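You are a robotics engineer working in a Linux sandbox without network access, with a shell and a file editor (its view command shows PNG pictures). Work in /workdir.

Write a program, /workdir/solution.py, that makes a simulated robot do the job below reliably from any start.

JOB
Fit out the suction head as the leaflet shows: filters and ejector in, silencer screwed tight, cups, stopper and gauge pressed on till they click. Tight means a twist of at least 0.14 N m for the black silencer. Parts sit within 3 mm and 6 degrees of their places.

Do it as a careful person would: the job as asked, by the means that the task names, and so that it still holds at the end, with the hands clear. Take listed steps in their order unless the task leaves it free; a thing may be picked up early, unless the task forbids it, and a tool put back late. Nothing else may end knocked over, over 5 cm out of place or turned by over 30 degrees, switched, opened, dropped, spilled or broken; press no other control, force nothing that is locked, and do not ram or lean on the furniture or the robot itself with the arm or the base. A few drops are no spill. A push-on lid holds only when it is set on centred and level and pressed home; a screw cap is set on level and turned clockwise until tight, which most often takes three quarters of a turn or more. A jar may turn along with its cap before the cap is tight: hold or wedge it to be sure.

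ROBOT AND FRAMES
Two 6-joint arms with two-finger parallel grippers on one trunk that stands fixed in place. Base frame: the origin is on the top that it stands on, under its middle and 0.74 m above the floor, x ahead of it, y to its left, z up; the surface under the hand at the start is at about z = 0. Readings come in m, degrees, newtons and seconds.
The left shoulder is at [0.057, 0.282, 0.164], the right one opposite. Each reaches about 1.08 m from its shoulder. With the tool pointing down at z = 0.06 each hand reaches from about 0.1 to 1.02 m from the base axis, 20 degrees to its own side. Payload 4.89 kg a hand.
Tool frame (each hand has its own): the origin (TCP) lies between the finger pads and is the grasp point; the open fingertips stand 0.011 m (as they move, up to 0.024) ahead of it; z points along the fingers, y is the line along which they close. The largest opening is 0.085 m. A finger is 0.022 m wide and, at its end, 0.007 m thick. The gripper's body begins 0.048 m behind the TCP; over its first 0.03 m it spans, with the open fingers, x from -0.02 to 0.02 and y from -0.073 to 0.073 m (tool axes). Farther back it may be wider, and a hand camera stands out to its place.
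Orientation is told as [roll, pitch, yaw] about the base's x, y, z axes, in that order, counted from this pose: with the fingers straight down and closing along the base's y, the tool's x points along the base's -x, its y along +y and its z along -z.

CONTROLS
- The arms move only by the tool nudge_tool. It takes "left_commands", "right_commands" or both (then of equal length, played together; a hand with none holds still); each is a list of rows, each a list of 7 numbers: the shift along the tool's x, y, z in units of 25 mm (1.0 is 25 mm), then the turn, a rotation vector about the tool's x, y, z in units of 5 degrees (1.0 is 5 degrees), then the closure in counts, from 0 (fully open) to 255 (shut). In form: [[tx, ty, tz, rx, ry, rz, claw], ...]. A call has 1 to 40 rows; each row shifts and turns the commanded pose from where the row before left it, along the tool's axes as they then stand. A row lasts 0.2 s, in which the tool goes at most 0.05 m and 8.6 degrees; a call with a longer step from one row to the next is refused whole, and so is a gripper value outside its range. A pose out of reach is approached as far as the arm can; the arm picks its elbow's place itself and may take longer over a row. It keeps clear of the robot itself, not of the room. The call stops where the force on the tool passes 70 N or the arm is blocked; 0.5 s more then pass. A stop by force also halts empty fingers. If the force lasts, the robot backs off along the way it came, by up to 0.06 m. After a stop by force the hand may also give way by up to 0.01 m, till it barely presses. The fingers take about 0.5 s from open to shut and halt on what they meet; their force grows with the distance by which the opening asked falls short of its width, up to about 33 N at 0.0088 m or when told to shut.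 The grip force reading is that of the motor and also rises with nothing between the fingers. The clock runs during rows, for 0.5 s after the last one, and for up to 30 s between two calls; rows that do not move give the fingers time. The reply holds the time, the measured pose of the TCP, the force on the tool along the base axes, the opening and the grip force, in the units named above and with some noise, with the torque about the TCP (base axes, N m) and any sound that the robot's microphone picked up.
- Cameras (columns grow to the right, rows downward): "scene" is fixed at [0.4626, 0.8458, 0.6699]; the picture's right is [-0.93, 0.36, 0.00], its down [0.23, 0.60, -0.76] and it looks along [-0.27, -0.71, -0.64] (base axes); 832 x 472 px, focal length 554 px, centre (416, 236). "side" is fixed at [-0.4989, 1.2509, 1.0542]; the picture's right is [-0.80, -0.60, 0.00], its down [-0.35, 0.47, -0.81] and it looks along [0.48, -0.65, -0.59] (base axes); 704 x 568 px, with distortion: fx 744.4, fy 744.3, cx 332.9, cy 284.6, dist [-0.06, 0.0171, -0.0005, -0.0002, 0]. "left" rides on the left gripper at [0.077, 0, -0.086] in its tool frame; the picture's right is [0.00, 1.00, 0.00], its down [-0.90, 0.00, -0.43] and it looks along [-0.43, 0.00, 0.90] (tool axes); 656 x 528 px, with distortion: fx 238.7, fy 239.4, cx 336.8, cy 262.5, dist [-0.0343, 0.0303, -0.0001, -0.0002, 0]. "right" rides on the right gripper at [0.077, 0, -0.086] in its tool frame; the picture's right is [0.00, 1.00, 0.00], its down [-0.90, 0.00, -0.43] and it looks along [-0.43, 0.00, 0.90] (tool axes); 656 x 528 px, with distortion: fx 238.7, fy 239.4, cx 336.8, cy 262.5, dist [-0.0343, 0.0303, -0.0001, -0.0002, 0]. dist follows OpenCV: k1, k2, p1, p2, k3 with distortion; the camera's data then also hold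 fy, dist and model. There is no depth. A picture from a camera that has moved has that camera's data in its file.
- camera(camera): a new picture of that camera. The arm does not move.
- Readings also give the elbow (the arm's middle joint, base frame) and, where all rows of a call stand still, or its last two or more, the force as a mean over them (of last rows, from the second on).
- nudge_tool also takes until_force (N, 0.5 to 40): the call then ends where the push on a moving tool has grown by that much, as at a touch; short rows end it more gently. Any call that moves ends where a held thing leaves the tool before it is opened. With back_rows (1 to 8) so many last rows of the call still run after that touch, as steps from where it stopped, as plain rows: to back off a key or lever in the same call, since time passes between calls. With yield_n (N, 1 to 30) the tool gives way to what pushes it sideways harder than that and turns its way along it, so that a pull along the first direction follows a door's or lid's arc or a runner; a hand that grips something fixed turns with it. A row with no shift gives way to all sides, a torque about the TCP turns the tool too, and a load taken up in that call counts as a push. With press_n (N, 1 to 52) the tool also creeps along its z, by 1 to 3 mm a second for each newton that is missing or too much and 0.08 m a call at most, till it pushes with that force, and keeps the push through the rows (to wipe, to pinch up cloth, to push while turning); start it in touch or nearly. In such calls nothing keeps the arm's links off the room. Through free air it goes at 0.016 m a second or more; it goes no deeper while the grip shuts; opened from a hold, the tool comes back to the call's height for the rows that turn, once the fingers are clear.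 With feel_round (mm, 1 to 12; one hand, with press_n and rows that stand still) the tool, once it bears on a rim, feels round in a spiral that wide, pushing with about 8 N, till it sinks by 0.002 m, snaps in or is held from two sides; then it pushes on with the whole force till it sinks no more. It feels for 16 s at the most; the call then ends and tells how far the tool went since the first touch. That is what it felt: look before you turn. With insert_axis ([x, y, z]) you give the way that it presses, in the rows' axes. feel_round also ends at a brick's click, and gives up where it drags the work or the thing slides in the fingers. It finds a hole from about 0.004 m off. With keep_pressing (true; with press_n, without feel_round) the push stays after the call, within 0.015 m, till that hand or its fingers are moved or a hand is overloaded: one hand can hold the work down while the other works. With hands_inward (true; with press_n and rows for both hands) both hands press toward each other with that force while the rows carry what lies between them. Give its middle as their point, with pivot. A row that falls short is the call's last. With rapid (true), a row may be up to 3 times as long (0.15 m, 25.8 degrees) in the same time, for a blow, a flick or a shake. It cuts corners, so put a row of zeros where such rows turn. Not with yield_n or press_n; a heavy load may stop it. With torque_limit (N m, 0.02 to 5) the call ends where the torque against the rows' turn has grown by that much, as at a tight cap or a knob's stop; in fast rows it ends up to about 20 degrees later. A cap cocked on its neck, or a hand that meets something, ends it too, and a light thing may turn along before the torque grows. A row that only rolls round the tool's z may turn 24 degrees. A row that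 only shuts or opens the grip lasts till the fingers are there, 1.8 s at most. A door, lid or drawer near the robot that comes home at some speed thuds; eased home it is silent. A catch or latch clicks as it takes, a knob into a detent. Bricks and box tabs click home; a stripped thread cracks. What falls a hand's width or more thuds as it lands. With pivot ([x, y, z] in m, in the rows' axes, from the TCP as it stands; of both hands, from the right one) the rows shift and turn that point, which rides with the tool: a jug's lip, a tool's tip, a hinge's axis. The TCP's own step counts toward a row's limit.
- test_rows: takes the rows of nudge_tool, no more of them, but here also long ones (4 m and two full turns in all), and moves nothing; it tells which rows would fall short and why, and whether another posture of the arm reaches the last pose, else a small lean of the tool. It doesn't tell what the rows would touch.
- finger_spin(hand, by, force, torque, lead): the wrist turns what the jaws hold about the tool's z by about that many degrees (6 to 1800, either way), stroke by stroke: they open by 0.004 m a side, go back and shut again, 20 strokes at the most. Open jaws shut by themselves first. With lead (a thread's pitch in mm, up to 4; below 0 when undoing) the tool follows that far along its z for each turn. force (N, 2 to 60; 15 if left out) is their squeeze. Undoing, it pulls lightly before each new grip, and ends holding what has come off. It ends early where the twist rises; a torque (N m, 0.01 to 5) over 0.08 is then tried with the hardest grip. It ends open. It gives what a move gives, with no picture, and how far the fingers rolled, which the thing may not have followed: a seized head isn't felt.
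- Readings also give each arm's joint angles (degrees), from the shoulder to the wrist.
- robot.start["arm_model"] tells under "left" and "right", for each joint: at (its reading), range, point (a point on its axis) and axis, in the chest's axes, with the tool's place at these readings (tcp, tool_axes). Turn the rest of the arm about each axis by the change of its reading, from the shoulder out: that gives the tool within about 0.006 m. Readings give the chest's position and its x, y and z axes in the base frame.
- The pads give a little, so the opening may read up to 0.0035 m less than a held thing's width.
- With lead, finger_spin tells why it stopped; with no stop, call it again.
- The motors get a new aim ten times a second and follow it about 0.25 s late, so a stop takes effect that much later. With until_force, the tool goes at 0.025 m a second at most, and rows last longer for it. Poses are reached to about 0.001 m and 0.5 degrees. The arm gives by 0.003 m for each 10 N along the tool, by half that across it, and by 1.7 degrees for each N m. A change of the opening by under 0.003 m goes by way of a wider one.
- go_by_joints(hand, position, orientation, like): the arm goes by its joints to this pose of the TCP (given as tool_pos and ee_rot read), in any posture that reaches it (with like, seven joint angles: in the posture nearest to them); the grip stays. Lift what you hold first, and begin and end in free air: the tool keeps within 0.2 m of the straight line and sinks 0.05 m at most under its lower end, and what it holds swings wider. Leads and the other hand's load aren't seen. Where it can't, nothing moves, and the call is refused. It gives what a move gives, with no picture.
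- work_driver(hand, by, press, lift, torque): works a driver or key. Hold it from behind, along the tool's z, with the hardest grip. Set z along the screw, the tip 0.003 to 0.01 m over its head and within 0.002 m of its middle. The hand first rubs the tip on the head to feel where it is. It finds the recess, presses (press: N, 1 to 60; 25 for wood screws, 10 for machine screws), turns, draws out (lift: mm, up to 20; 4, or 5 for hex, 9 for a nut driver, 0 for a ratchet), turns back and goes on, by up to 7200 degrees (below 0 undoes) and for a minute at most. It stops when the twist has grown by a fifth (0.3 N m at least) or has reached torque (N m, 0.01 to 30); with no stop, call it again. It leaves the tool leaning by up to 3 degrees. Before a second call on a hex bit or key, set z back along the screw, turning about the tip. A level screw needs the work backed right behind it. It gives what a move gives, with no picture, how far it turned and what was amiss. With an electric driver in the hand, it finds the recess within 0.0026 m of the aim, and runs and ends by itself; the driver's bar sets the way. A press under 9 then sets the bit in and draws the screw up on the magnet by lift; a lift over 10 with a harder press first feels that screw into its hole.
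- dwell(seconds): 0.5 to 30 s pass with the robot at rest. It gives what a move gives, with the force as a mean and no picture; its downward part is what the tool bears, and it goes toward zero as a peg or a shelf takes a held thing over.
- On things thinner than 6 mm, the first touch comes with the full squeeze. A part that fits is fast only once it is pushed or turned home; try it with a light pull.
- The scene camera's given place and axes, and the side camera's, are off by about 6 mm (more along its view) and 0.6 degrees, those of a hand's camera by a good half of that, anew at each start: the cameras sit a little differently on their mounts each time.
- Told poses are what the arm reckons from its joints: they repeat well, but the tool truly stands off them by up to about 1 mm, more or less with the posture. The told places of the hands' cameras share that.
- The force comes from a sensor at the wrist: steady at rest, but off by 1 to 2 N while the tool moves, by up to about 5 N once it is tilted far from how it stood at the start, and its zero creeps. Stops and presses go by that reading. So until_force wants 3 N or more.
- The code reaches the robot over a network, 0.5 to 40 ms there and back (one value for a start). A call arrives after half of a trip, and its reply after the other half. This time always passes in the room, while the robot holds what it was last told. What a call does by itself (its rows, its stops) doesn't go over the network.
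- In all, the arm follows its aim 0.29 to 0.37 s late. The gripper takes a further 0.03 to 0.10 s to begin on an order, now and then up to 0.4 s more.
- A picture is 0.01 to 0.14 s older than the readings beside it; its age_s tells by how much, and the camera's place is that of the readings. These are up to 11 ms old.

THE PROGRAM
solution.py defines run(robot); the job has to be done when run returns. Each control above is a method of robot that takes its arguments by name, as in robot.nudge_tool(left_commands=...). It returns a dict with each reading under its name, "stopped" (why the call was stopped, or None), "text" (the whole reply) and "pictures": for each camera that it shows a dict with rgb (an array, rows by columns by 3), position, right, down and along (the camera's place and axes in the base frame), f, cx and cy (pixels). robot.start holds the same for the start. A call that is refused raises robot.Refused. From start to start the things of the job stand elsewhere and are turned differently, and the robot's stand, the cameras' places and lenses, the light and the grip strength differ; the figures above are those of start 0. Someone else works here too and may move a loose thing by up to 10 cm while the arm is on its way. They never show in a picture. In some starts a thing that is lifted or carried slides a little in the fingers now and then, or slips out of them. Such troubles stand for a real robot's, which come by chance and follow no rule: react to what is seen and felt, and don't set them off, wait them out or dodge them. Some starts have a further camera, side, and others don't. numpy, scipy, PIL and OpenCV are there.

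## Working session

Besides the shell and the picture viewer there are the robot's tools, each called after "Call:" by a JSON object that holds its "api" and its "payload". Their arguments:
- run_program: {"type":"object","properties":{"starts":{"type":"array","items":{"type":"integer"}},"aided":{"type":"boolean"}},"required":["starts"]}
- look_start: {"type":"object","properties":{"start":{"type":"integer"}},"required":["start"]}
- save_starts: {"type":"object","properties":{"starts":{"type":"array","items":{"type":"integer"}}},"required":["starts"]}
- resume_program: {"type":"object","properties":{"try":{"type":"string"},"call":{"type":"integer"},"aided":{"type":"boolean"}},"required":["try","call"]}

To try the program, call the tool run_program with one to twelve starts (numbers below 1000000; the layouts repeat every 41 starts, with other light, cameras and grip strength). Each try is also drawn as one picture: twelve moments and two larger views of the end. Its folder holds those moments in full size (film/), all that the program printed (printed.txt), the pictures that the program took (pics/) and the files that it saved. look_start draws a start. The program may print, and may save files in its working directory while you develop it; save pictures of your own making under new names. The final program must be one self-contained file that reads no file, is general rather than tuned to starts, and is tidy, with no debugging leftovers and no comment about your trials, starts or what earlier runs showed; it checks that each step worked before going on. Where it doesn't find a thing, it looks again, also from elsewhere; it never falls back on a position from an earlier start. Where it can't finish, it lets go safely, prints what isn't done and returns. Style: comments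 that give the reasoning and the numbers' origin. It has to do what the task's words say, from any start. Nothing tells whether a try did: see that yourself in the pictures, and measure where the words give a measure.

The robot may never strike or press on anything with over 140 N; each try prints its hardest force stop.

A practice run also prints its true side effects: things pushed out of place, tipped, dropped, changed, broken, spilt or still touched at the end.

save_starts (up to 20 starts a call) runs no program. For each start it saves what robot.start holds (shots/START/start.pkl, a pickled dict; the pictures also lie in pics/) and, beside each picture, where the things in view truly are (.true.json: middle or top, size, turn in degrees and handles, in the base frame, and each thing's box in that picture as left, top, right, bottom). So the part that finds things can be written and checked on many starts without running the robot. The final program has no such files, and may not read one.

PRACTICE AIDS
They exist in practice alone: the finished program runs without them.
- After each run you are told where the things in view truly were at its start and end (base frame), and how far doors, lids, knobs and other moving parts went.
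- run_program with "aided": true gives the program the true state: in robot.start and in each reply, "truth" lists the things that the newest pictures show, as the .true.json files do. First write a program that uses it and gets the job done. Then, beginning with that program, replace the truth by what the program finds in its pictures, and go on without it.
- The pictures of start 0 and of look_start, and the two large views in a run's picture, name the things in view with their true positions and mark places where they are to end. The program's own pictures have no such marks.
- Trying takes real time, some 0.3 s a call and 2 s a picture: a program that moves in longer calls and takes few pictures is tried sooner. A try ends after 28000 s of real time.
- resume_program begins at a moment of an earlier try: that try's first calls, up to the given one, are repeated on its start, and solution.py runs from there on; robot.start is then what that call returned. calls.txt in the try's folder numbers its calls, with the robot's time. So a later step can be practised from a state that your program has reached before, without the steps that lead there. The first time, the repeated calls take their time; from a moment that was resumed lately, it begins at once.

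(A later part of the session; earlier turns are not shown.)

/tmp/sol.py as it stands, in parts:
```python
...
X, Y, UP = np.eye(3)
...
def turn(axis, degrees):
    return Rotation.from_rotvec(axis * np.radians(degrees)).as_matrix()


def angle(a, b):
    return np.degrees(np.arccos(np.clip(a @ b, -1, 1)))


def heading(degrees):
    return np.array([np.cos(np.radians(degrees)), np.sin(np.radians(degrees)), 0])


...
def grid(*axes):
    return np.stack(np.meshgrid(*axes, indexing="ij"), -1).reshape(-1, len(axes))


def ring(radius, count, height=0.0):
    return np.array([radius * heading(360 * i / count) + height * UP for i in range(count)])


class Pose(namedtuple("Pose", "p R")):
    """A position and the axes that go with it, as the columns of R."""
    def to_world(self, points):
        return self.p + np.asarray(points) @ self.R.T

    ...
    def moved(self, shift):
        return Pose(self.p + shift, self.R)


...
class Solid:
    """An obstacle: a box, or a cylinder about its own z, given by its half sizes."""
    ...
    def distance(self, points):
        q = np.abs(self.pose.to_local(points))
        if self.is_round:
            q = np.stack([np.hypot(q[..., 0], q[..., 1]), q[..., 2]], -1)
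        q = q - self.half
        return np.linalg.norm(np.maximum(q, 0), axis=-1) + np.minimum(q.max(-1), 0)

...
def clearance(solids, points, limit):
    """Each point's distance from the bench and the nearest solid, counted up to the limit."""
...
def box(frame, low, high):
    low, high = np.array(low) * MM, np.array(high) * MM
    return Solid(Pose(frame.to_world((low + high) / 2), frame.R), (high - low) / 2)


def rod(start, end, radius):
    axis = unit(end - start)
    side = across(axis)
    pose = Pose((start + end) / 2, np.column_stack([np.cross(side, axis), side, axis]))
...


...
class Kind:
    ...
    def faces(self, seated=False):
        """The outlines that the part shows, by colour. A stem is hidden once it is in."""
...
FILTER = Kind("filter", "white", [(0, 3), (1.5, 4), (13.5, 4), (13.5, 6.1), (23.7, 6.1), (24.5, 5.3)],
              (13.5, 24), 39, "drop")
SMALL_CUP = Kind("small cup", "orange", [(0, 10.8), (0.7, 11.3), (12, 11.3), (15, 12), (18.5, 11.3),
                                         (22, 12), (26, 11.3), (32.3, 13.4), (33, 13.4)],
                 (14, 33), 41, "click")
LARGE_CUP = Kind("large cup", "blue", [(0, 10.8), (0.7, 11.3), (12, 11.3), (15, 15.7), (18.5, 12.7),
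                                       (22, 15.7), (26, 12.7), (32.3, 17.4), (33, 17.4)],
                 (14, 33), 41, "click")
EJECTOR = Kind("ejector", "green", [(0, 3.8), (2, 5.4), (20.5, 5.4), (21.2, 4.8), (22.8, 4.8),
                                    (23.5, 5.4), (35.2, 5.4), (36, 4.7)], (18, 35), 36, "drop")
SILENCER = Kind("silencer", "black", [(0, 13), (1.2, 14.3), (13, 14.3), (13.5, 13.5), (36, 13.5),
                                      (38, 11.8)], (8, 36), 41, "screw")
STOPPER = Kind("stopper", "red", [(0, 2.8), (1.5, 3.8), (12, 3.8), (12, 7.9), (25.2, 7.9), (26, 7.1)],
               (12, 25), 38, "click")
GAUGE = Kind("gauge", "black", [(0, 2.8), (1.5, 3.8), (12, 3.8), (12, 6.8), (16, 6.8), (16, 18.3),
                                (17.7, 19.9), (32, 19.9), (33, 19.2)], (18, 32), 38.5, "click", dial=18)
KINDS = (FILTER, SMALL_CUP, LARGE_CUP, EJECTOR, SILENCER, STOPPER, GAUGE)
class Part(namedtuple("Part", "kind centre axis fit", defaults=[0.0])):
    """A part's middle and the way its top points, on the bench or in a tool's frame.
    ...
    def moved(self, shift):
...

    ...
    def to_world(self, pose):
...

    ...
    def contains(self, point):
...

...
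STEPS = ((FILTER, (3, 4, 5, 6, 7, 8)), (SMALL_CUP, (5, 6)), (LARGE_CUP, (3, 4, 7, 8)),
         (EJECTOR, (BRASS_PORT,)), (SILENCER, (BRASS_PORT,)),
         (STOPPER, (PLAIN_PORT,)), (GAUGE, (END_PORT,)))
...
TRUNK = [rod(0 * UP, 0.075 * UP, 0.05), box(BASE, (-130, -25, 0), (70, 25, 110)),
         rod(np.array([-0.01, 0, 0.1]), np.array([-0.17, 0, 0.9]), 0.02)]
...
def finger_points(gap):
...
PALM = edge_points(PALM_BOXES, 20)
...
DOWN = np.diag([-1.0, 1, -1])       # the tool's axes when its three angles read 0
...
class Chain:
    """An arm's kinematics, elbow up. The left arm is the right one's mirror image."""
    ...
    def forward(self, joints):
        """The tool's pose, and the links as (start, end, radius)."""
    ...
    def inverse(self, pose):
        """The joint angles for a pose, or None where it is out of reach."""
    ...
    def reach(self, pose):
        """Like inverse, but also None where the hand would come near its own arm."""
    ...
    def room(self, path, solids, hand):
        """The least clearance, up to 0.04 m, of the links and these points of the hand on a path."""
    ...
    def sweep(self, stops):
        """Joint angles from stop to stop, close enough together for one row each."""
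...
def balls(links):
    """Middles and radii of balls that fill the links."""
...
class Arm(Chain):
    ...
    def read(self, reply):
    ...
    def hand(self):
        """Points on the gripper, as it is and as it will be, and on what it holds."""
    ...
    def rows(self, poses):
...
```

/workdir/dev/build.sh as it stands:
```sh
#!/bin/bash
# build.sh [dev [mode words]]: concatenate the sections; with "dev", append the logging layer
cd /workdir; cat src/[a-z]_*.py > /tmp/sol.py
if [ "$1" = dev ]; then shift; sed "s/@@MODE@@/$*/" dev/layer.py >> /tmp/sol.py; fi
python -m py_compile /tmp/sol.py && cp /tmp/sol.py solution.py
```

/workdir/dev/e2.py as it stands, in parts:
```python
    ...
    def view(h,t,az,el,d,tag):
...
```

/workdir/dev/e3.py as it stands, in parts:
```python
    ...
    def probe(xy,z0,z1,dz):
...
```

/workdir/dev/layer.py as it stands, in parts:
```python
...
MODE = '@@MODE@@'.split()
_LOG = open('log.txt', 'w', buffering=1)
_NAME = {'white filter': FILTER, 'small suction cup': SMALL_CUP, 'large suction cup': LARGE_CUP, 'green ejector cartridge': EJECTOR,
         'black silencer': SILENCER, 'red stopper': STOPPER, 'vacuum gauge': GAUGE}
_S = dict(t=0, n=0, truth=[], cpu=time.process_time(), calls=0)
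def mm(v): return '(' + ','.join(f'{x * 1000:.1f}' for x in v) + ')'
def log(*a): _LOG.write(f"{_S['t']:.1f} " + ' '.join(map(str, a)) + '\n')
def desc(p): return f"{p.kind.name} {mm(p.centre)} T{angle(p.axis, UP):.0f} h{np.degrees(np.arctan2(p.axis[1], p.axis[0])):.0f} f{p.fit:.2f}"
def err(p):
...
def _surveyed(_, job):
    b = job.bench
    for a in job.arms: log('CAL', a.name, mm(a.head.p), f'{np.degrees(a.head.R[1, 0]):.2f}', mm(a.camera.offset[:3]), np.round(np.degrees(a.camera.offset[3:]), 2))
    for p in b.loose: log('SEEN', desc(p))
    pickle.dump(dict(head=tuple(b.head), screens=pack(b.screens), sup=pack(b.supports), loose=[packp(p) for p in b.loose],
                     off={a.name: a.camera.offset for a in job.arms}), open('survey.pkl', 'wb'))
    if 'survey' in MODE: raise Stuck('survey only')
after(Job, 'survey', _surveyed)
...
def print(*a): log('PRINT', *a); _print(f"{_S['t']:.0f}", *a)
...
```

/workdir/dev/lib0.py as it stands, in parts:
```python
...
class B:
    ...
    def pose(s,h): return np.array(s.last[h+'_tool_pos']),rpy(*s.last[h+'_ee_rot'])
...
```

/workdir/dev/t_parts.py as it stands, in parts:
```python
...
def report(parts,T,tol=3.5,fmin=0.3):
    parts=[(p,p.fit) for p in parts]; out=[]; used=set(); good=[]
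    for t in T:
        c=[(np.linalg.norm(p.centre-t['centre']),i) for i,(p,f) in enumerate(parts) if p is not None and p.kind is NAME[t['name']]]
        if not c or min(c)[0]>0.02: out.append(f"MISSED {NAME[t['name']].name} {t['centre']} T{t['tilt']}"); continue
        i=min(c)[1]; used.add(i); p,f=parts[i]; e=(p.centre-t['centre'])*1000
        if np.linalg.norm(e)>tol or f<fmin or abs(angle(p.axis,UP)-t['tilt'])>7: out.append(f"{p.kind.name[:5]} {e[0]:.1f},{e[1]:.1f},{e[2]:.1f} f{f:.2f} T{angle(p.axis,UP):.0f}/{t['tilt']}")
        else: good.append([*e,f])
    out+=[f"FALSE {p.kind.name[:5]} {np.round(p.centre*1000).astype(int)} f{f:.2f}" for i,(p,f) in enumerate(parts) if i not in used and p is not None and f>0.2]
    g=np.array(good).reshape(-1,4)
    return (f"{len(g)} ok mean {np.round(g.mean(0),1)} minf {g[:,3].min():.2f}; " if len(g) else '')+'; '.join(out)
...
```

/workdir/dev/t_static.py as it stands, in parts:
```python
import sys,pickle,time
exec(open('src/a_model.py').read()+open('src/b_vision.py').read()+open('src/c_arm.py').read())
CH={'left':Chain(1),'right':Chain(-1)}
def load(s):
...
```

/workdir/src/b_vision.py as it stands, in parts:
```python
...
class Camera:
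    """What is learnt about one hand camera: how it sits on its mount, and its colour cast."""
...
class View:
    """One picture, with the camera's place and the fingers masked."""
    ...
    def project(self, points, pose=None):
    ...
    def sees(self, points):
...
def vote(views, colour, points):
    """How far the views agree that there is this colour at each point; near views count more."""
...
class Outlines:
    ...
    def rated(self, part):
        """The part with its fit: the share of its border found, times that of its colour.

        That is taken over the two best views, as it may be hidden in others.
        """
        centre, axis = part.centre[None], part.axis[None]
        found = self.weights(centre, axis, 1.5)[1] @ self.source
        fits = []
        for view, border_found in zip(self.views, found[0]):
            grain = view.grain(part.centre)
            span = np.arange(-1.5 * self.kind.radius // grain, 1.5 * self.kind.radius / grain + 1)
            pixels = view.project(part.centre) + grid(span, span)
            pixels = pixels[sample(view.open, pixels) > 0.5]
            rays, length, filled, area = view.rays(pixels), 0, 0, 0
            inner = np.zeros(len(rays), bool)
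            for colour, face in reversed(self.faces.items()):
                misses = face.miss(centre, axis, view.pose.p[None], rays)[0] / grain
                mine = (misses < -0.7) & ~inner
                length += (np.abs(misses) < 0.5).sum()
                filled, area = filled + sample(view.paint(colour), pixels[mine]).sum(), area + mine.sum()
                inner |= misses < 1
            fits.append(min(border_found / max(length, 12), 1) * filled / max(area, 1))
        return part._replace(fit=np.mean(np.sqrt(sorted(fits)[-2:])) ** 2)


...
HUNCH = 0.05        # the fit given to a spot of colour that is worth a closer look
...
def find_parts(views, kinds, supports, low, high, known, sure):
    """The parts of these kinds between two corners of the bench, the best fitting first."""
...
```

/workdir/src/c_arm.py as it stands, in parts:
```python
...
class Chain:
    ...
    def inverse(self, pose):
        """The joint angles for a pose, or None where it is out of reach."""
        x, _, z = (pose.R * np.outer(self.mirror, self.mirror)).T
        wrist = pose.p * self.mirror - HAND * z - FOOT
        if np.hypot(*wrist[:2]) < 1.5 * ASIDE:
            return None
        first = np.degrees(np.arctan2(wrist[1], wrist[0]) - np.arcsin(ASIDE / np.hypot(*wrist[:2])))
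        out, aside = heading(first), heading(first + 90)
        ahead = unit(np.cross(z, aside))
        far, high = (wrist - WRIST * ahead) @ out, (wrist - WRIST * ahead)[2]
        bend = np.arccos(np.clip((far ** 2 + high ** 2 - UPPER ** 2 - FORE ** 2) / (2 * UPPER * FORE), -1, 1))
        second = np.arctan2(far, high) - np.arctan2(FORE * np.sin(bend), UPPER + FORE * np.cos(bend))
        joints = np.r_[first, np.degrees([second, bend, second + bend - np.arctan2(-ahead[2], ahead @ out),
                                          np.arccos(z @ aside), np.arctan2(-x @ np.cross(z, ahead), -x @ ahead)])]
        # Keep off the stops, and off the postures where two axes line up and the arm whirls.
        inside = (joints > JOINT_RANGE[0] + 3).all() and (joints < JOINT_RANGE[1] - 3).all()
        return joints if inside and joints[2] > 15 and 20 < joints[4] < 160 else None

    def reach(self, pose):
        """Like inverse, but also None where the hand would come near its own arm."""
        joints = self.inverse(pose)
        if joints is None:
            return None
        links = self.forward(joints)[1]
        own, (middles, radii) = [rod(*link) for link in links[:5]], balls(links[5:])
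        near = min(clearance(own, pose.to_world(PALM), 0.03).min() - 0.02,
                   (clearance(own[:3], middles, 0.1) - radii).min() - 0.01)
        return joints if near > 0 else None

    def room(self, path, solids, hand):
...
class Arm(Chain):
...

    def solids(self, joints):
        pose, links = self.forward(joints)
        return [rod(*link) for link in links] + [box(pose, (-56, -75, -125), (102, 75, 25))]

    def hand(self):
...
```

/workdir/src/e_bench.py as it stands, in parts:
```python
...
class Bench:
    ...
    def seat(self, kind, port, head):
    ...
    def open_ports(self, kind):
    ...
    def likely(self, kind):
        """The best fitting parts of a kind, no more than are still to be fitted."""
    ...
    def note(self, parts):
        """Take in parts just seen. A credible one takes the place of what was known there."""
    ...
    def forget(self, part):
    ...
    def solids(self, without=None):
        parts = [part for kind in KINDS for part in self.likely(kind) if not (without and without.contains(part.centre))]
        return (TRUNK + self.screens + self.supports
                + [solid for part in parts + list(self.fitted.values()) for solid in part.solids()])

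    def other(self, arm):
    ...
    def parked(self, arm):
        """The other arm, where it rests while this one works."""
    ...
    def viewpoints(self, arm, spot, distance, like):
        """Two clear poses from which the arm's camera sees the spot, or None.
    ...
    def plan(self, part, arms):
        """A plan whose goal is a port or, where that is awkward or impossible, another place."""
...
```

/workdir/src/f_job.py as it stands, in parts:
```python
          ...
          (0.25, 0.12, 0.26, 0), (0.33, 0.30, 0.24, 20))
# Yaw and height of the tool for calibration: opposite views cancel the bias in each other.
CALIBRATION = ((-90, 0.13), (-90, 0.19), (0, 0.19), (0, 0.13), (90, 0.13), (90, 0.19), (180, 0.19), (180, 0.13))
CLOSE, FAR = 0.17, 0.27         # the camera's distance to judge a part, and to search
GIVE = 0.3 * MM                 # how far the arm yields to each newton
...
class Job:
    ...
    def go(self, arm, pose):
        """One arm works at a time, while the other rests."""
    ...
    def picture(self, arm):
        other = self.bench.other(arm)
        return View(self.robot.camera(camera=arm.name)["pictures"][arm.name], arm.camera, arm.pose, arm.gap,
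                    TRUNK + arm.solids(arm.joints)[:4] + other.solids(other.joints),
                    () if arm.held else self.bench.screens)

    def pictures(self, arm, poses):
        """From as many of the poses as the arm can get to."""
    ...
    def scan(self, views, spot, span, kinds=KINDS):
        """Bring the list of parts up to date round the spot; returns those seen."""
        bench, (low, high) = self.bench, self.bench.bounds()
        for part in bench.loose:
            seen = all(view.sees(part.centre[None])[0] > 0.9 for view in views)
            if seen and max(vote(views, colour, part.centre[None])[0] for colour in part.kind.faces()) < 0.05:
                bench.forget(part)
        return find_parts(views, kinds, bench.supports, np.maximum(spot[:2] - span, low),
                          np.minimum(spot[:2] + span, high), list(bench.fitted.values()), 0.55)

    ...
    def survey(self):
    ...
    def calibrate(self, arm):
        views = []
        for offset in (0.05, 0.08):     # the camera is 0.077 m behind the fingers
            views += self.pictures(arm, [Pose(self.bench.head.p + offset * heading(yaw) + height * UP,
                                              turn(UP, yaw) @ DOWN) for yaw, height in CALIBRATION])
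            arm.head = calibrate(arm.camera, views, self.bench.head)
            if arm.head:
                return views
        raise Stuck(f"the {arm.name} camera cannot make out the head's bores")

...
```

```bash
cd /workdir; export OMP_NUM_THREADS=1; cat > dev/lib.py <<'E'
import sys,glob,pickle,time,os,re
exec(''.join(open(f).read() for f in sorted(glob.glob('/workdir/src/[a-z]_*.py'))))
exec(open('/workdir/dev/show.py').read())
NAME={'white filter':FILTER,'small suction cup':SMALL_CUP,'large suction cup':LARGE_CUP,'green ejector cartridge':EJECTOR,'black silencer':SILENCER,'red stopper':STOPPER,'vacuum gauge':GAUGE}
KN={k.name:k for k in KINDS}
def unpack(S): return [Solid(Pose(a,b),c,d) for a,b,c,d in S]
def unp(p): return Part(KN[p[0]],*p[1:])
def mm(v): return '(' + ','.join(f'{x * 1000:.1f}' for x in v) + ')'
def desc(p): return f"{p.kind.name} {mm(p.centre)} T{angle(p.axis, UP):.0f} h{np.degrees(np.arctan2(p.axis[1], p.axis[0])):.0f} f{p.fit:.2f}"
def rec(run,n): return pickle.load(open(f'{run}/v{n:03d}.pkl','rb'))
def view_of(d,cam=None,screens=None):
    if cam is None: cam=Camera(); cam.offset=d['off']; cam.casts=[d['cast']]*3
    v=View(d['pic'],cam,Pose(*d['tool']),d['gap'],unpack(d['arms']),() if d['held'] else unpack(d['screens']) if screens is None else screens); v.d=d
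    return v
def survey_views(run):
    S=pickle.load(open(run+'/survey.pkl','rb')); cams={h:Camera() for h in S['off']}; V=[]; scr=unpack(S['screens'])
    for h in cams: cams[h].offset=S['off'][h]
    for n in range(100):
        if not os.path.exists(f'{run}/v{n:03d}.pkl'): break
        d=rec(run,n)
        if 'survey' not in d['stack']: break
        V.append(view_of(d,cams[d['arm']],scr))
    T=list({(t['name'],tuple(t['centre'])):t for v in V for t in v.d['truth'] or [] if t['name'] in NAME}.values())
    return S,V,T
def report(parts,T,tol=3.5,fmin=0.3):
    out=[]; used=set(); good=[]
    for t in T:
        c=[(np.linalg.norm(p.centre-t['centre']),i) for i,p in enumerate(parts) if p.kind is NAME[t['name']]]
        if not c or min(c)[0]>0.02: out.append(f"MISSED {NAME[t['name']].name} {t['centre']} T{t['tilt']}"); continue
        i=min(c)[1]; used.add(i); p=parts[i]; e=(p.centre-t['centre'])*1000
        if np.linalg.norm(e)>tol or p.fit<fmin or abs(angle(p.axis,UP)-t['tilt'])>9: out.append(f"{p.kind.name[:5]} {e[0]:.0f},{e[1]:.0f},{e[2]:.0f} f{p.fit:.2f} T{angle(p.axis,UP):.0f}/{t['tilt']}")
        else: good.append([*e,p.fit])
    out+=[f"FALSE {p.kind.name[:5]} {np.round(p.centre*1000).astype(int)} f{p.fit:.2f}" for i,p in enumerate(parts) if i not in used and p.fit>0.25]
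    g=np.array(good).reshape(-1,4)
    return (f"{len(g)} ok mean {np.round(g.mean(0),1)}; " if len(g) else '')+'; '.join(out)
def draw(im,v,solids,col):
    for s in solids:
        half=s.corner
        if s.is_round: lines=[s.pose.to_world(ring(half[0],17,half[2]))]
        else:
            C=grid([-1,1],[-1,1],[-1,1]); lines=[s.pose.to_world((a+(b-a)*np.linspace(0,1,30)[:,None])*half) for a in C for b in C if (a!=b).sum()==1 and (b>=a).all()]
        for P in lines:
            P=P[P[:,2]>-0.003]
            if len(P)>1: cv2.polylines(im,[np.clip(v.project(P)*16,-30000,30000).astype(np.int32)],False,col,1,cv2.LINE_AA,4)
E
cat > dev/t_survey.py <<'E'
exec(open('dev/lib.py').read())
for run in sys.argv[2:]:
    S,V,T=survey_views(run); t0=time.time(); hy=S['head'][0]
    parts=[unp(p) for p in S['loose']] if sys.argv[1]=='saved' else find_parts(V,KINDS,unpack(S['sup']),(0.02,hy[1]-0.64),hy[:2]+[0.43,0.64],[],0.5)
    print(run[5:],len(V),len(S['sup'])-12,len(S['screens']),round(time.time()-t0),report(parts,T,4,0.28))
E
grep -h -E "CAL|TEST|PRINT|END" runs/009_*/log.txt; python dev/t_survey.py saved runs/009_*; sed -n '1,8p;40,44p' runs/009_start0/log.txt | cut -c1-200; du -sh runs/009_start0
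```

```text
95.4 CAL left (284.6,46.1,0.0) -0.07 (-3.5,1.1,1.2) [ 0.17 -0.18 -0.1 ]
95.4 CAL right (284.8,45.4,0.0) -0.01 (-0.2,1.1,0.4) [0.05 0.34 0.06]
95.4 PRINT Giving up: survey only.
132.5 PRINT Not done: 6 x filter, 2 x small cup, 4 x large cup, 1 x ejector, 1 x silencer, 1 x stopper, 1 x gauge.
132.5 END cpu 57
98.3 CAL left (185.8,95.9,0.0) -0.18 (1.4,-3.5,1.7) [-0.45  0.    0.18]
98.3 CAL right (186.2,96.2,0.0) -0.64 (-6.4,-0.8,-2.7) [-0.16 -0.01 -0.02]
98.3 PRINT Giving up: survey only.
135.4 PRINT Not done: 6 x filter, 2 x small cup, 4 x large cup, 1 x ejector, 1 x silencer, 1 x stopper, 1 x gauge.
135.4 END cpu 55
009_start0 28 18 4 0 14 ok mean [-0.5 -0.3 -0.8  0.7]; filte -3,-0,-1 f0.10 T135/0; filte 2,1,0 f0.21 T0/0; FALSE gauge [443 -20  24] f0.88; FALSE gauge [ 421 -173   50] f0.38
009_start6 28 18 4 0 12 ok mean [ 1.  -0.5 -0.7  0.6]; filte 1,3,0 f0.16 T0/0; filte -0,-1,0 f0.23 T0/0; filte -0,1,-6 f0.60 T0/0; filte 0,1,0 f0.24 T0/0
1.6   #1 slide<survey l n5  (476.5,273.6,360.1) [0.0, 0.0, 0.0] F [0.4, 0.2, -0.2] gap85.3   
3.9   #3 travel<survey l n8  (399.7,460.4,279.5) [-0.1, 0.0, 0.0] F [0.5, -0.3, 0.1] gap85.3   
5.5   #4 slide<survey r n5  (476.1,-193.2,360.4) [0.0, 0.0, -0.1] F [0.6, -0.2, 0.5] gap85.3   
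8.2   #6 travel<survey r n10  (399.9,-459.8,280.0) [0.0, 0.0, -0.1] F [0.6, 0.0, 0.5] gap85.3   
9.4   #8 travel<go<pictures<survey l n3  (400.0,459.9,280.8) [0.0, 0.0, 0.0] F [0.2, -0.3, -0.1] gap85.3   
9.4   #9 camera 0
11.4   #11 travel<go<pictures<survey l n6  (360.1,500.1,239.7) [0.0, 25.1, 0.1] F [-0.3, 0.2, -0.1] gap85.3   
11.4   #12 camera 1
54.6   #61 camera 16
56.2   #63 travel<go<pictures<calibrate l n4  (281.0,98.8,189.7) [0.0, -0.2, 90.3] F [0.2, 0.0, -0.8] gap85.3   
56.2   #64 camera 17
64.2   #66 travel<go<pictures<calibrate l n36  (230.7,49.7,190.2) [-0.3, -0.1, 179.8] F [0.4, 0.0, -0.6] gap85.3   
64.2   #67 camera 18
47M	runs/009_start0
```

```bash
cd /workdir; export OMP_NUM_THREADS=1; python - <<'E'
f=open('src/f_job.py').read()
f=f.replace('''# Yaw and height of the tool for calibration: opposite views cancel the bias in each other.
CALIBRATION = ((-90, 0.13), (-90, 0.19), (0, 0.19), (0, 0.13), (90, 0.13), (90, 0.19), (180, 0.19), (180, 0.13))
''','''# Calibration poses: yaw, shift along the head, and height. Opposite yaws tell the camera's offset
# from the head's place, the shifts its roll from the head's yaw, the heights its tilt.
CALIBRATION = ((-90, 0.06, 0.13), (-90, -0.06, 0.19), (0, -0.06, 0.19), (0, 0.06, 0.13),
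               (90, 0.06, 0.19), (90, -0.06, 0.13), (180, -0.06, 0.13), (180, 0.06, 0.19))
''')
f=f.replace('''            views += self.pictures(arm, [Pose(self.bench.head.p + offset * heading(yaw) + height * UP,
                                              turn(UP, yaw) @ DOWN) for yaw, height in CALIBRATION])
''','''            poses = [Pose(self.bench.head.p + offset * heading(yaw) + [0, shift, height], turn(UP, yaw) @ DOWN)
                     for yaw, shift, height in CALIBRATION]
            poses = [pose for pose in poses if arm.reach(pose) is not None]
            views += self.pictures(arm, sorted(poses, key=lambda pose: arm.inverse(pose)[5]))
''')
f=f.replace('''            seen = all(view.sees(part.centre[None])[0] > 0.9 for view in views)
            if seen and max(vote(views, colour, part.centre[None])[0] for colour in part.kind.faces()) < 0.05:
                bench.forget(part)
''','''            # One that does not show where it should has gone, never was there, or is just hidden.
            middle = part.centre[None]
            if any(view.sees(middle)[0] > 0.9 and np.linalg.norm(part.centre - spot) < 1.5 * span
                   and max(vote([view], colour, middle)[0] for colour in part.kind.faces()) < 0.1 for view in views):
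                bench.forget(part)
                bench.note([part._replace(fit=HUNCH)])
''')
open('src/f_job.py','w').write(f)
e=open('src/e_bench.py').read()
e=e.replace('''        parts = [part for kind in KINDS for part in self.likely(kind) if not (without and without.contains(part.centre))]
''','''        parts = [part for part in self.loose if part.fit > self.CREDIBLE and self.open_ports(part.kind)
                 and not (without and without.contains(part.centre))]
''')
open('src/e_bench.py','w').write(e)
b=open('src/b_vision.py').read()
b=b.replace('''                inner |= misses < 1
''','''                inner |= misses < 1
                if not mine.any():      # a gauge that hides its dial could be any black thing
                    border_found *= 0.5
''')
open('src/b_vision.py','w').write(b)
l=open('dev/layer.py').read()
l=l.replace("    if 'survey' in MODE:","""    if 'probe' in MODE:
        a = job.arms[1]; job.go(a, Pose(np.array([0.4, -0.1, 0.25]), DOWN)); rng = np.random.default_rng(0); out = []
        while len(out) < 500:
            R = turn(heading(rng.uniform(0, 360)), rng.choice([0, 0, 15, 30, 45, 60])) @ turn(UP, rng.uniform(0, 360)) @ DOWN
            pose = Pose(rng.uniform([0.03, -0.62, 0.02], [0.4, 0.45, 0.16]), R); q = a.inverse(pose)
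            if q is None: continue
            links = a.forward(q)[1]; own = [rod(*k) for k in links[:5]]; m, r = balls(links[5:])
            F = [clearance(own, pose.to_world(PALM) + UP, 1).min() * 0 + min(s.distance(pose.to_world(PALM)).min() for s in own), min((s.distance(m) - r).min() for s in own[:3]),
                 a.room([q], TRUNK[:3], a.hand()), a.room([q], b.parked(a) + TRUNK[3:], a.hand())]
            if min(F) < 0 or (min(F[:2]) > 0.09 and min(F[2:]) > 0.039 and rng.random() > 0.03): continue
            above = a.inverse(pose.moved(0.12 * UP))
            if above is None: continue
            poses = [a.forward(j)[0] for j in a.sweep([a.joints, above, q])]; poses = poses[::-(len(poses) // 40 + 1)][::-1]
            r = job.robot.r.test_rows(right_commands=a.rows(poses)); out.append((tuple(pose), q, F, len(poses), {k: v for k, v in r.items() if k != 'truth'}))
        pickle.dump(out, open('probe.pkl', 'wb'))
    if 'survey' in MODE:""")
open('dev/layer.py','w').write(l)
E
dev/build.sh dev survey probe
```

```text
(no output)
```

Call:
{"api": "run_program", "payload": {"starts": [0], "aided": true}}

```text
start 0: the program ran to its end; ended at 154 s after 600 calls; force stops 0; side effects: none; picture: runs/010_start0/film.png
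truly, at the start (base frame, m): white filter middle [0.377, -0.366, 0.012], turned 44.0 degrees; white filter middle [0.241, -0.263, 0.012], turned 6.0 degrees; white filter middle [0.589, -0.212, 0.012], turned 54.0 degrees; white filter middle [0.359, 0.003, 0.012], turned -89.0 degrees; white filter middle [0.39, 0.03, 0.012], turned -41.0 degrees; white filter middle [0.151, -0.127, 0.012], turned 39.0 degrees; green ejector cartridge middle [0.239, -0.215, 0.018], turned 24.0 degrees; large suction cup middle [0.15, 0.109, 0.017], turned -3.0 degrees; small suction cup middle [0.354, 0.317, 0.023], turned 43.0 degrees; large suction cup middle [0.29, 0.47, 0.016], turned 61.0 degrees; large suction cup middle [0.166, 0.194, 0.017], turned -17.0 degrees; small suction cup middle [0.457, 0.255, 0.012], turned -124.0 degrees; large suction cup middle [0.499, 0.387, 0.017], turned -168.0 degrees; black silencer middle [0.449, -0.03, 0.019], turned 85.0 degrees; red stopper middle [0.139, -0.032, 0.013], turned 143.0 degrees; vacuum gauge middle [0.449, -0.216, 0.023], turned -67.0 degrees
truly, at the end (base frame, m): white filter middle [0.377, -0.366, 0.012], turned 44.0 degrees; white filter middle [0.241, -0.263, 0.012], turned 6.0 degrees; white filter middle [0.589, -0.212, 0.012], turned 54.0 degrees; white filter middle [0.359, 0.003, 0.012], turned -89.0 degrees; white filter middle [0.39, 0.03, 0.012], turned -41.0 degrees; white filter middle [0.151, -0.127, 0.012], turned 39.0 degrees; green ejector cartridge middle [0.239, -0.215, 0.018], turned 24.0 degrees; large suction cup middle [0.15, 0.109, 0.017], turned -3.0 degrees; small suction cup middle [0.354, 0.317, 0.023], turned 43.0 degrees; large suction cup middle [0.29, 0.47, 0.016], turned 61.0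 degrees; large suction cup middle [0.166, 0.194, 0.017], turned -17.0 degrees; small suction cup middle [0.457, 0.255, 0.012], turned -124.0 degrees; large suction cup middle [0.499, 0.387, 0.017], turned -168.0 degrees; black silencer middle [0.449, -0.03, 0.019], turned 85.0 degrees; red stopper middle [0.139, -0.032, 0.013], turned 143.0 degrees; vacuum gauge middle [0.449, -0.216, 0.023], turned -67.0 degrees
130 Giving up: survey only.
154 Not done: 6 x filter, 2 x small cup, 4 x large cup, 1 x ejector, 1 x silencer, 1 x stopper, 1 x gauge.
```

```bash
cd /workdir; export OMP_NUM_THREADS=1; grep -h -E "CAL|TEST|END" runs/010_*/log.txt | cut -c1-300; python dev/t_survey.py saved runs/010_*; python - <<'E'
import pickle,numpy as np,collections,re
P=pickle.load(open('/workdir/runs/010_start0/probe.pkl','rb'))
G=collections.defaultdict(list)
for pose,q,F,n,r in P:
    k=[str(v) for a,v in r.items() if 'fall short' in a]
    key=re.sub(r'[-\d.]+','N',k[0])[:170] if k else 'ok'
    G[key].append(F)
for k,v in sorted(G.items(),key=lambda kv:-len(kv[1]))[:12]:
    v=np.array(v)*1000; print(len(v),k,'| min',v.min(0).round(),'max',v.max(0).round())
bad=[r['text'] for *_,r in P if any('fall short' in a for a in r)]
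print(bad[0][:600] if bad else '')
E
```

```text
96.0 CAL left (284.6,46.0,0.0) -0.12 (-2.9,0.2,1.8) [-0.01 -0.34 -0.05]
96.0 CAL right (284.8,45.3,0.0) -0.12 (-0.1,0.5,1.2) [-0.01  0.28  0.22]
153.7 END cpu 67
010_start0 28 18 4 0 12 ok mean [-0.3 -0.3 -1.5  0.7]; filte 0,3,-0 f0.24 T0/0; filte -4,0,0 f0.15 T0/0; filte -2,-1,-0 f0.27 T0/0; filte 1,1,-0 f0.26 T0/0; FALSE filte [ 438 -220   33] f0.29
444 ok | min [ 6. 16.  0.  0.] max [213. 293.  40.  40.]
15 row N (row N: the arm would meet the robot's body; short by N m and N degrees; no clear posture reaches the last pose from here; it does with the tool turned by [N, N, N] | min [ 0.  5.  1. 12.] max [170. 169.  40.  40.]
5 row N, N, N (row N: the arm would meet the other arm; short by N m and N degrees; another posture of the arm reaches the last pose) | min [128. 234.  13.   8.] max [188. 253.  40.  40.]
4 row N, N, N, N (row N: the arm would meet the other arm; short by N m and N degrees; no clear posture reaches the last pose from here; it does with the tool turned by [N, | min [ 78. 271.   7.   2.] max [138. 289.  32.  16.]
4 row N, N (row N: the arm would meet the robot's body; short by N m and N degrees; no clear posture reaches the last pose from here; it does with the tool turned by [N, N, | min [21. 20.  2.  3.] max [42. 77. 40. 40.]
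3 row N, N, N (row N: the arm would meet the other arm; short by N m and N degrees; no clear posture reaches the last pose from here; it does with the tool turned by [N, N, | min [ 71. 272.  16.   5.] max [132. 285.  40.   7.]
3 row N (row N: the arm would meet the other arm; short by N m and N degrees; another posture of the arm reaches the last pose) | min [111. 222.  11.  11.] max [176. 251.  40.  40.]
3 row N, N, N, N (row N: the arm would meet the other arm; short by N m and N degrees; another posture of the arm reaches the last pose) | min [130. 250.  23.   4.] max [198. 272.  40.  18.]
3 row N, N (row N: the arm would meet the other arm; short by N m and N degrees; another posture of the arm reaches the last pose) | min [132. 229.  30.  11.] max [148. 249.  40.  26.]
2 row N (row N: the arm would meet the other arm; short by N m and N degrees; no clear posture reaches the last pose from here; it does with the tool turned by [N, N, N] de | min [ 81. 267.  14.  12.] max [141. 272.  33.  16.]
2 row N, N (row N: the arm would meet the other arm; short by N m and N degrees; no clear posture reaches the last pose from here; it does with the tool turned by [N, N, N] | min [143. 261.  40.   3.] max [198. 269.  40.   8.]
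2 row N, N, N, N (row N: the arm would meet the robot's body; short by N m and N degrees; no clear posture reaches the last pose from here; it does with the tool turned by  | min [24. 24. 11. 11.] max [36. 91. 27. 27.]
right hand would fall short: row 13, 14, 15 (row 13: the arm would meet the other arm; short by 0.034 m and 5.0 degrees; no clear posture reaches the last pose from here; it does with the tool turned by [9.0, 12.0, 0.0] degrees about the base axes)
```

```bash
cd /workdir; export OMP_NUM_THREADS=1; cat > /tmp/t.py <<'E'
exec(open('dev/lib.py').read())
P=pickle.load(open('/workdir/runs/010_start0/probe.pkl','rb')); c=Chain(-1); L=Chain(1)
lp,ll=L.forward(L.inverse(Pose(np.array([0.4,0.46,0.28]),DOWN))); other=[rod(*k) for k in ll]
hand=np.vstack([PALM,finger_points(0.085)])
rows=[]
for pose,q,F,n,r in P:
    k=[str(v) for a,v in r.items() if 'fall short' in a]; why=('other' if 'other arm' in k[0] else 'body' if 'body' in k[0] else 'x') if k else 'ok'
    last=bool(k) and str(n) in k[0].split('(')[0]
    pose=Pose(*pose); links=c.forward(q)[1]; m,rad=balls(links[5:]); H=pose.to_world(hand); own=[rod(*k) for k in links[:5]]
    m2,rad2=balls(links[2:])
    d=lambda s,m=m,rad=rad:min(s.distance(H).min(),(s.distance(m)-rad).min())
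    rows.append((why,last,np.array([d(s) for s in own[:3]]+[own[4].distance(H).min()]+[d(s,m2,rad2) for s in TRUNK[:3]]+[d(TRUNK[3]),d(TRUNK[4],m2,rad2)]+[min(d(s,m2,rad2) for s in other)])*1000,q,pose))
N='col shoulder upper fore mastfoot bar pole ownfoot otherfoot otherarm'.split()
ok=np.array([r[2] for r in rows if r[0]=='ok'])
for i,n in enumerate(N): print(n,'ok lowest',np.sort(ok[:,i])[:6].round())
for r in rows:
    if r[0] in('body','x'): i=np.argsort(r[2])[:2]; print(r[0],r[1],[(N[k],round(r[2][k])) for k in i],'q3',round(r[3][2]),end=' | ')
print(); print(sorted((round(r[2][-1]),r[1]) for r in rows if r[0]=='other'))
print('max ok q3',np.sort([r[3][2] for r in rows if r[0]=='ok'])[-5:].round())
E
python /tmp/t.py
```

```text
col ok lowest [ 6. 23. 23. 24. 25. 26.]
shoulder ok lowest [-0.  4.  8. 10. 11. 13.]
upper ok lowest [16. 17. 18. 20. 20. 21.]
fore ok lowest [14. 17. 24. 29. 32. 35.]
mastfoot ok lowest [ 1.  5. 16. 18. 19. 22.]
bar ok lowest [1. 3. 3. 4. 4. 4.]
pole ok lowest [ 1.  2.  7.  7.  8. 11.]
ownfoot ok lowest [ 5. 26. 32. 33. 36. 39.]
otherfoot ok lowest [112. 113. 115. 119. 123. 125.]
otherarm ok lowest [2. 4. 4. 6. 7. 8.]
body True [('pole', 2), ('shoulder', 5)] q3 144 | body True [('shoulder', 1), ('upper', 39)] q3 150 | body True [('ownfoot', 9), ('upper', 20)] q3 159 | body True [('shoulder', 20), ('upper', 42)] q3 146 | body True [('pole', 1), ('bar', 6)] q3 133 | body True [('shoulder', 19), ('pole', 39)] q3 155 | body True [('shoulder', -7), ('upper', 14)] q3 144 | body True [('shoulder', 6), ('upper', 17)] q3 149 | body True [('shoulder', 10), ('ownfoot', 14)] q3 159 | body True [('shoulder', 4), ('upper', 27)] q3 158 | body True [('upper', 9), ('shoulder', 19)] q3 160 | body True [('shoulder', 19), ('upper', 22)] q3 161 | body True [('upper',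 5), ('col', 12)] q3 160 | body True [('shoulder', 0), ('upper', 21)] q3 159 | body False [('shoulder', 17), ('upper', 44)] q3 156 | body True [('upper', 8), ('col', 15)] q3 160 | body True [('upper', 6), ('col', 11)] q3 160 | body True [('upper', 12), ('col', 19)] q3 160 | body True [('shoulder', 21), ('upper', 45)] q3 146 | body True [('shoulder', 6), ('upper', 30)] q3 147 | body True [('shoulder', 5), ('upper', 40)] q3 148 | body True [('upper', 24), ('shoulder', 24)] q3 159 | body True [('pole', 2), ('bar', 30)] q3 131 | 
[(1, True), (1, True), (2, False), (3, True), (4, False), (4, True), (5, True), (5, True), (5, True), (7, False), (8, True), (8, True), (10, True), (11, False), (11, True), (12, True), (13, False), (13, True), (14, False), (14, True), (16, False), (16, True), (18, True), (18, True), (18, True), (19, True), (20, False), (20, True), (23, False), (26, True), (40, False), (40, False), (45, True)]
max ok q3 [158. 158. 159. 159. 159.]
```

```bash
cd /workdir; export OMP_NUM_THREADS=1; python - <<'E'
c=open('src/c_arm.py').read()
c=c.replace('''        """Like inverse, but also None where the hand would come near its own arm."""''','''        """Like inverse, but also None where the hand comes within 25 mm of its own arm.

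        That is about where the robot begins to refuse a pose.
        """''')
c=c.replace('''        near = min(clearance(own, pose.to_world(PALM), 0.03).min() - 0.02,
                   (clearance(own[:3], middles, 0.1) - radii).min() - 0.01)
        return joints if near > 0 else None
''','''        palm = pose.to_world(PALM)
        near = min(min(link.distance(palm).min(), (link.distance(middles) - radii).min()) for link in own[:3])
        return joints if near > 0.025 and own[4].distance(palm).min() > 0.015 else None
''').replace("joints[2] > 15 and","15 < joints[2] < 157 and").replace("# Keep off the stops, and off the postures where two axes line up and the arm whirls.","# Keep off the stops, from folding up, and from where two axes line up and the arm whirls.")
c=c.replace('''    def solids(self, joints):
        pose, links = self.forward(joints)
        return [rod(*link) for link in links] + [box(pose, (-56, -75, -125), (102, 75, 25))]
''','''    def solids(self, joints, margin=0.01):
        """The arm as an obstacle. The robot keeps more distance from it than from its mast."""
        pose, links = self.forward(joints)
        return ([rod(start, end, radius + margin) for start, end, radius in links]
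                + [box(pose, (-66, -85, -125), (112, 85, 35))])
''')
open('src/c_arm.py','w').write(c)
f=open('src/f_job.py').read()
f=f.replace("TRUNK + arm.solids(arm.joints)[:4] + other.solids(other.joints),","TRUNK + arm.solids(arm.joints, 0)[:4] + other.solids(other.joints, 0),")
open('src/f_job.py','w').write(f)
l=open('dev/layer.py').read()
i=l.index("    if 'probe' in MODE:"); j=l.index("    if 'survey' in MODE:")
open('dev/layer.py','w').write(l[:i]+l[j:])
E
cat > dev/t_plan.py <<'E'
"plan every part of the given layouts from the truth, with the furniture of a surveyed run"
exec(open('dev/lib.py').read())
class R: start=pickle.load(open('shots/6/start.pkl','rb'))
def truth_parts(T,loose):
    out=[]
    for t in T:
        k=NAME[t['name']]; c=np.array(t['centre']); axis=UP
        if t['tilt']>3:
            near=min([p for p in loose if p.kind is k],key=lambda p:np.linalg.norm(p.centre-c)); h=np.degrees(np.arctan2(near.axis[1],near.axis[0]))
            axis=heading(h)*np.sin(np.radians(t['tilt']))+UP*np.cos(np.radians(t['tilt']))
        out.append(Part(k,c,axis,1.0))
    return out
for run in sys.argv[1:]:
    S=pickle.load(open(run+'/survey.pkl','rb')); T={}
    for n in range(24):
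        for t in rec(run,n)['truth']: T[t['name'],tuple(t['centre'])]=t
    j=Job(R); b=j.bench; b.head=Pose(*S['head']); b.screens=unpack(S['screens']); b.supports=unpack(S['sup'])
    b.loose=truth_parts(T.values(),[unp(p) for p in S['loose']]); o=[]; t00=time.time()
    for kind,ports in STEPS:
        for p in sorted([p for p in b.loose if p.kind is kind],key=lambda p:p.axis[2]):
            t0=time.time(); plan=b.plan(p,dict.fromkeys(j.arms,0)); dt=time.time()-t0
            view=any(b.viewpoints(a,p.centre,CLOSE,DOWN) for a in j.arms)
            if plan is None or plan.cost>7 or isinstance(plan.goal,Part) or dt>6 or not view:
                o.append(f"{kind.name[:5]} {np.round(p.centre[:2]*1000).astype(int)} T{angle(p.axis,UP):.0f} {dt:.0f}s "+('' if view else 'NOVIEW ')+('NONE' if plan is None else f"{plan.arm.name[0]} c{plan.cost:.1f} lean{np.degrees(np.arctan2(plan.hold.axis[0],-plan.hold.axis[2])):.0f}"+(f' via T{angle(plan.goal.axis,UP):.0f}' if isinstance(plan.goal,Part) else '')))
            port=plan.goal if plan and not isinstance(plan.goal,Part) else b.open_ports(kind)[0]
            b.forget(p); b.fitted[kind,port]=b.seat(kind,port,b.head)
    print(run[5:],f'{time.time()-t00:.0f}s','; '.join(o),flush=True)
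E
python dev/t_plan.py runs/009_start0 & python dev/t_plan.py runs/009_start6; wait
```

```text
009_start6 14s silen [ 261 -343] T0 1s r c0.8 lean-15 via T0Traceback (most recent call last):
  File "/workdir/dev/t_plan.py", line 18, in <module>
    b.loose=truth_parts(T.values(),[unp(p) for p in S['loose']]); o=[]; t00=time.time()
            ~~~~~~~~~~~^^^^^^^^^^^^^^^^^^^^^^^^^^^^^^^^^^^^^^^^^
  File "/workdir/dev/t_plan.py", line 7, in truth_parts
    k=NAME[t['name']]; c=np.array(t['centre']); axis=UP
      ~~~~^^^^^^^^^^^
KeyError: 'cup board'
```

```bash
cd /workdir; export OMP_NUM_THREADS=1; sed -i "s/truth_parts(T.values(),/truth_parts([t for t in T.values() if t['name'] in NAME],/" dev/t_plan.py; python dev/t_plan.py runs/009_start0; dev/build.sh dev
```

```text
009_start0 29s small [457 255] T86 6s l c5.2 lean-60; large [290 470] T85 15s l c1.1 lean105 via T90
```

Call:
{"api": "run_program", "payload": {"starts": [0,6], "aided": true}}

```text
start 0: the program ran to its end; ended at 600 s after 325 calls; force stops 0; side effects: none; picture: runs/011_start0/film.png
truly, at the start (base frame, m): white filter middle [0.377, -0.366, 0.012], turned 44.0 degrees; white filter middle [0.241, -0.263, 0.012], turned 6.0 degrees; white filter middle [0.589, -0.212, 0.012], turned 54.0 degrees; white filter middle [0.359, 0.003, 0.012], turned -89.0 degrees; white filter middle [0.39, 0.03, 0.012], turned -41.0 degrees; white filter middle [0.151, -0.127, 0.012], turned 39.0 degrees; green ejector cartridge middle [0.239, -0.215, 0.018], turned 24.0 degrees; large suction cup middle [0.15, 0.109, 0.017], turned -3.0 degrees; small suction cup middle [0.354, 0.317, 0.023], turned 43.0 degrees; large suction cup middle [0.29, 0.47, 0.016], turned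 61.0 degrees; large suction cup middle [0.166, 0.194, 0.017], turned -17.0 degrees; small suction cup middle [0.457, 0.255, 0.012], turned -124.0 degrees; large suction cup middle [0.499, 0.387, 0.017], turned -168.0 degrees; black silencer middle [0.449, -0.03, 0.019], turned 85.0 degrees; red stopper middle [0.139, -0.032, 0.013], turned 143.0 degrees; vacuum gauge middle [0.449, -0.216, 0.023], turned -67.0 degrees
truly, at the end (base frame, m): white filter middle [0.377, -0.366, 0.012], turned 44.0 degrees; white filter middle [0.259, 0.052, 0.057], turned -14.0 degrees; white filter middle [0.589, -0.212, 0.012], turned 54.0 degrees; white filter middle [0.341, 0.071, 0.012], turned -60.0 degrees; white filter middle [0.313, 0.046, 0.051], turned -41.0 degrees; white filter middle [0.23, -0.14, 0.012], turned 143.0 degrees; green ejector cartridge middle [0.239, -0.215, 0.018], turned 24.0 degrees; large suction cup middle [0.15, 0.109, 0.017], turned -3.0 degrees; small suction cup middle [0.354, 0.317, 0.023], turned 43.0 degrees; large suction cup middle [0.29, 0.47, 0.016], turned 61.0 degrees; large suction cup middle [0.166, 0.194, 0.017], turned -17.0 degrees; small suction cup middle [0.457, 0.255, 0.012], turned -124.0 degrees; large suction cup middle [0.499, 0.387, 0.017], turned -168.0 degrees; black silencer middle [0.449, -0.03, 0.019], turned 85.0 degrees; red stopper middle [0.139, -0.032, 0.013], turned 143.0 degrees; vacuum gauge middle [0.351, -0.26, 0.026], turned 2.0 degrees
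203 Setback: the filter does not sit in its place.
236 Setback: the filter does not sit in its place.
244 Setback: there is no way to grip that filter.
274 Setback: the filter cannot be put there as it is held.
289 Setback: there is no way to grip that filter.
316 Setback: there is no way to grip that filter.
335 Setback: there is no way to grip that filter.
356 Setback: there is no way to grip that filter.
376 Setback: there is no way to grip that filter.
396 Setback: there is no way to grip that filter.
415 Setback: there is no way to grip that filter.
435 Setback: there is no way to grip that filter.
456 Setback: there is no way to grip that filter.
476 Setback: there is no way to grip that filter.
497 Setback: there is no way to grip that filter.
518 Setback: there is no way to grip that filter.
540 Setback: there is no way to grip that filter.
561 Setback: there is no way to grip that filter.
582 Setback: there is no way to grip that filter.
596 Giving up: a filter could not be fitted.
600 Not done: 5 x filter, 2 x small cup, 4 x large cup, 1 x ejector, 1 x silencer, 1 x stopper, 1 x gauge.

start 6: the program ran to its end; ended at 774 s after 392 calls; force stops 0; side effects: none; picture: runs/011_start6/film.png
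truly, at the start (base frame, m): white filter middle [0.061, -0.078, 0.012], turned 29.0 degrees; white filter middle [0.271, 0.149, 0.012], turned 177.0 degrees; white filter middle [0.37, -0.33, 0.012], turned 100.0 degrees; white filter middle [0.379, 0.143, 0.012], turned 45.0 degrees; white filter middle [0.229, -0.285, 0.018], turned 57.0 degrees; white filter middle [0.249, -0.04, 0.012], turned 8.0 degrees; green ejector cartridge middle [0.055, -0.136, 0.018], turned -97.0 degrees; large suction cup middle [0.332, 0.141, 0.017], turned -180.0 degrees; small suction cup middle [0.182, 0.561, 0.017], turned 26.0 degrees; large suction cup middle [0.139, 0.305, 0.017], turned 142.0 degrees; large suction cup middle [0.277, 0.091, 0.017], turned 77.0 degrees; small suction cup middle [0.39, 0.399, 0.017], turned -143.0 degrees; large suction cup middle [0.348, 0.241, 0.017], turned -13.0 degrees; black silencer middle [0.261, -0.343, 0.019], turned -158.0 degrees; red stopper middle [0.331, 0.097, 0.013], turned 40.0 degrees; vacuum gauge middle [0.361, -0.03, 0.017], turned 168.0 degrees
truly, at the end (base frame, m): white filter middle [0.339, 0.18, 0.012], turned 104.0 degrees; white filter middle [0.228, 0.253, 0.006], turned -126.0 degrees; white filter middle [0.213, 0.095, 0.051], turned -143.0 degrees; white filter middle [0.457, 0.357, 0.006], turned -45.0 degrees; white filter middle [0.229, -0.285, 0.018], turned 57.0 degrees; white filter middle [0.157, 0.096, 0.051], turned -42.0 degrees; green ejector cartridge middle [0.055, -0.136, 0.018], turned -97.0 degrees; large suction cup middle [0.307, 0.213, 0.016], turned -150.0 degrees; small suction cup middle [0.182, 0.561, 0.017], turned 26.0 degrees; large suction cup middle [0.139, 0.305, 0.017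], turned 142.0 degrees; large suction cup middle [0.277, 0.091, 0.017], turned 77.0 degrees; small suction cup middle [0.39, 0.399, 0.017], turned -143.0 degrees; large suction cup middle [0.348, 0.241, 0.017], turned -13.0 degrees; black silencer middle [0.261, -0.343, 0.019], turned -158.0 degrees; red stopper middle [0.331, 0.097, 0.013], turned 40.0 degrees; vacuum gauge middle [0.361, -0.03, 0.017], turned 168.0 degrees
164 Setback: the filter did not find its way in.
172 Setback: the left arm was stopped on its way.
246 Setback: the filter does not sit in its place.
283 Setback: the filter cannot be put there as it is held.
308 Setback: there is no way to grip that filter.
348 Setback: the filter did not find its way in.
428 Setback: there is no way to grip that filter.
519 Setback: the filter cannot be put there as it is held.
577 Setback: the filter did not find its way in.
595 Setback: there is no way to grip that filter.
628 Setback: there is no way to grip that filter.
666 Setback: there is no way to grip that filter.
681 Setback: there is no way to grip that filter.
706 Setback: there is no way to grip that filter.
720 Setback: there is no way to grip that filter.
734 Setback: there is no way to grip that filter.
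748 Setback: there is no way to grip that filter.
762 Setback: there is no way to grip that filter.
772 Giving up: a filter could not be fitted.
774 Not done: 4 x filter, 2 x small cup, 4 x large cup, 1 x ejector, 1 x silencer, 1 x stopper, 1 x gauge.
```

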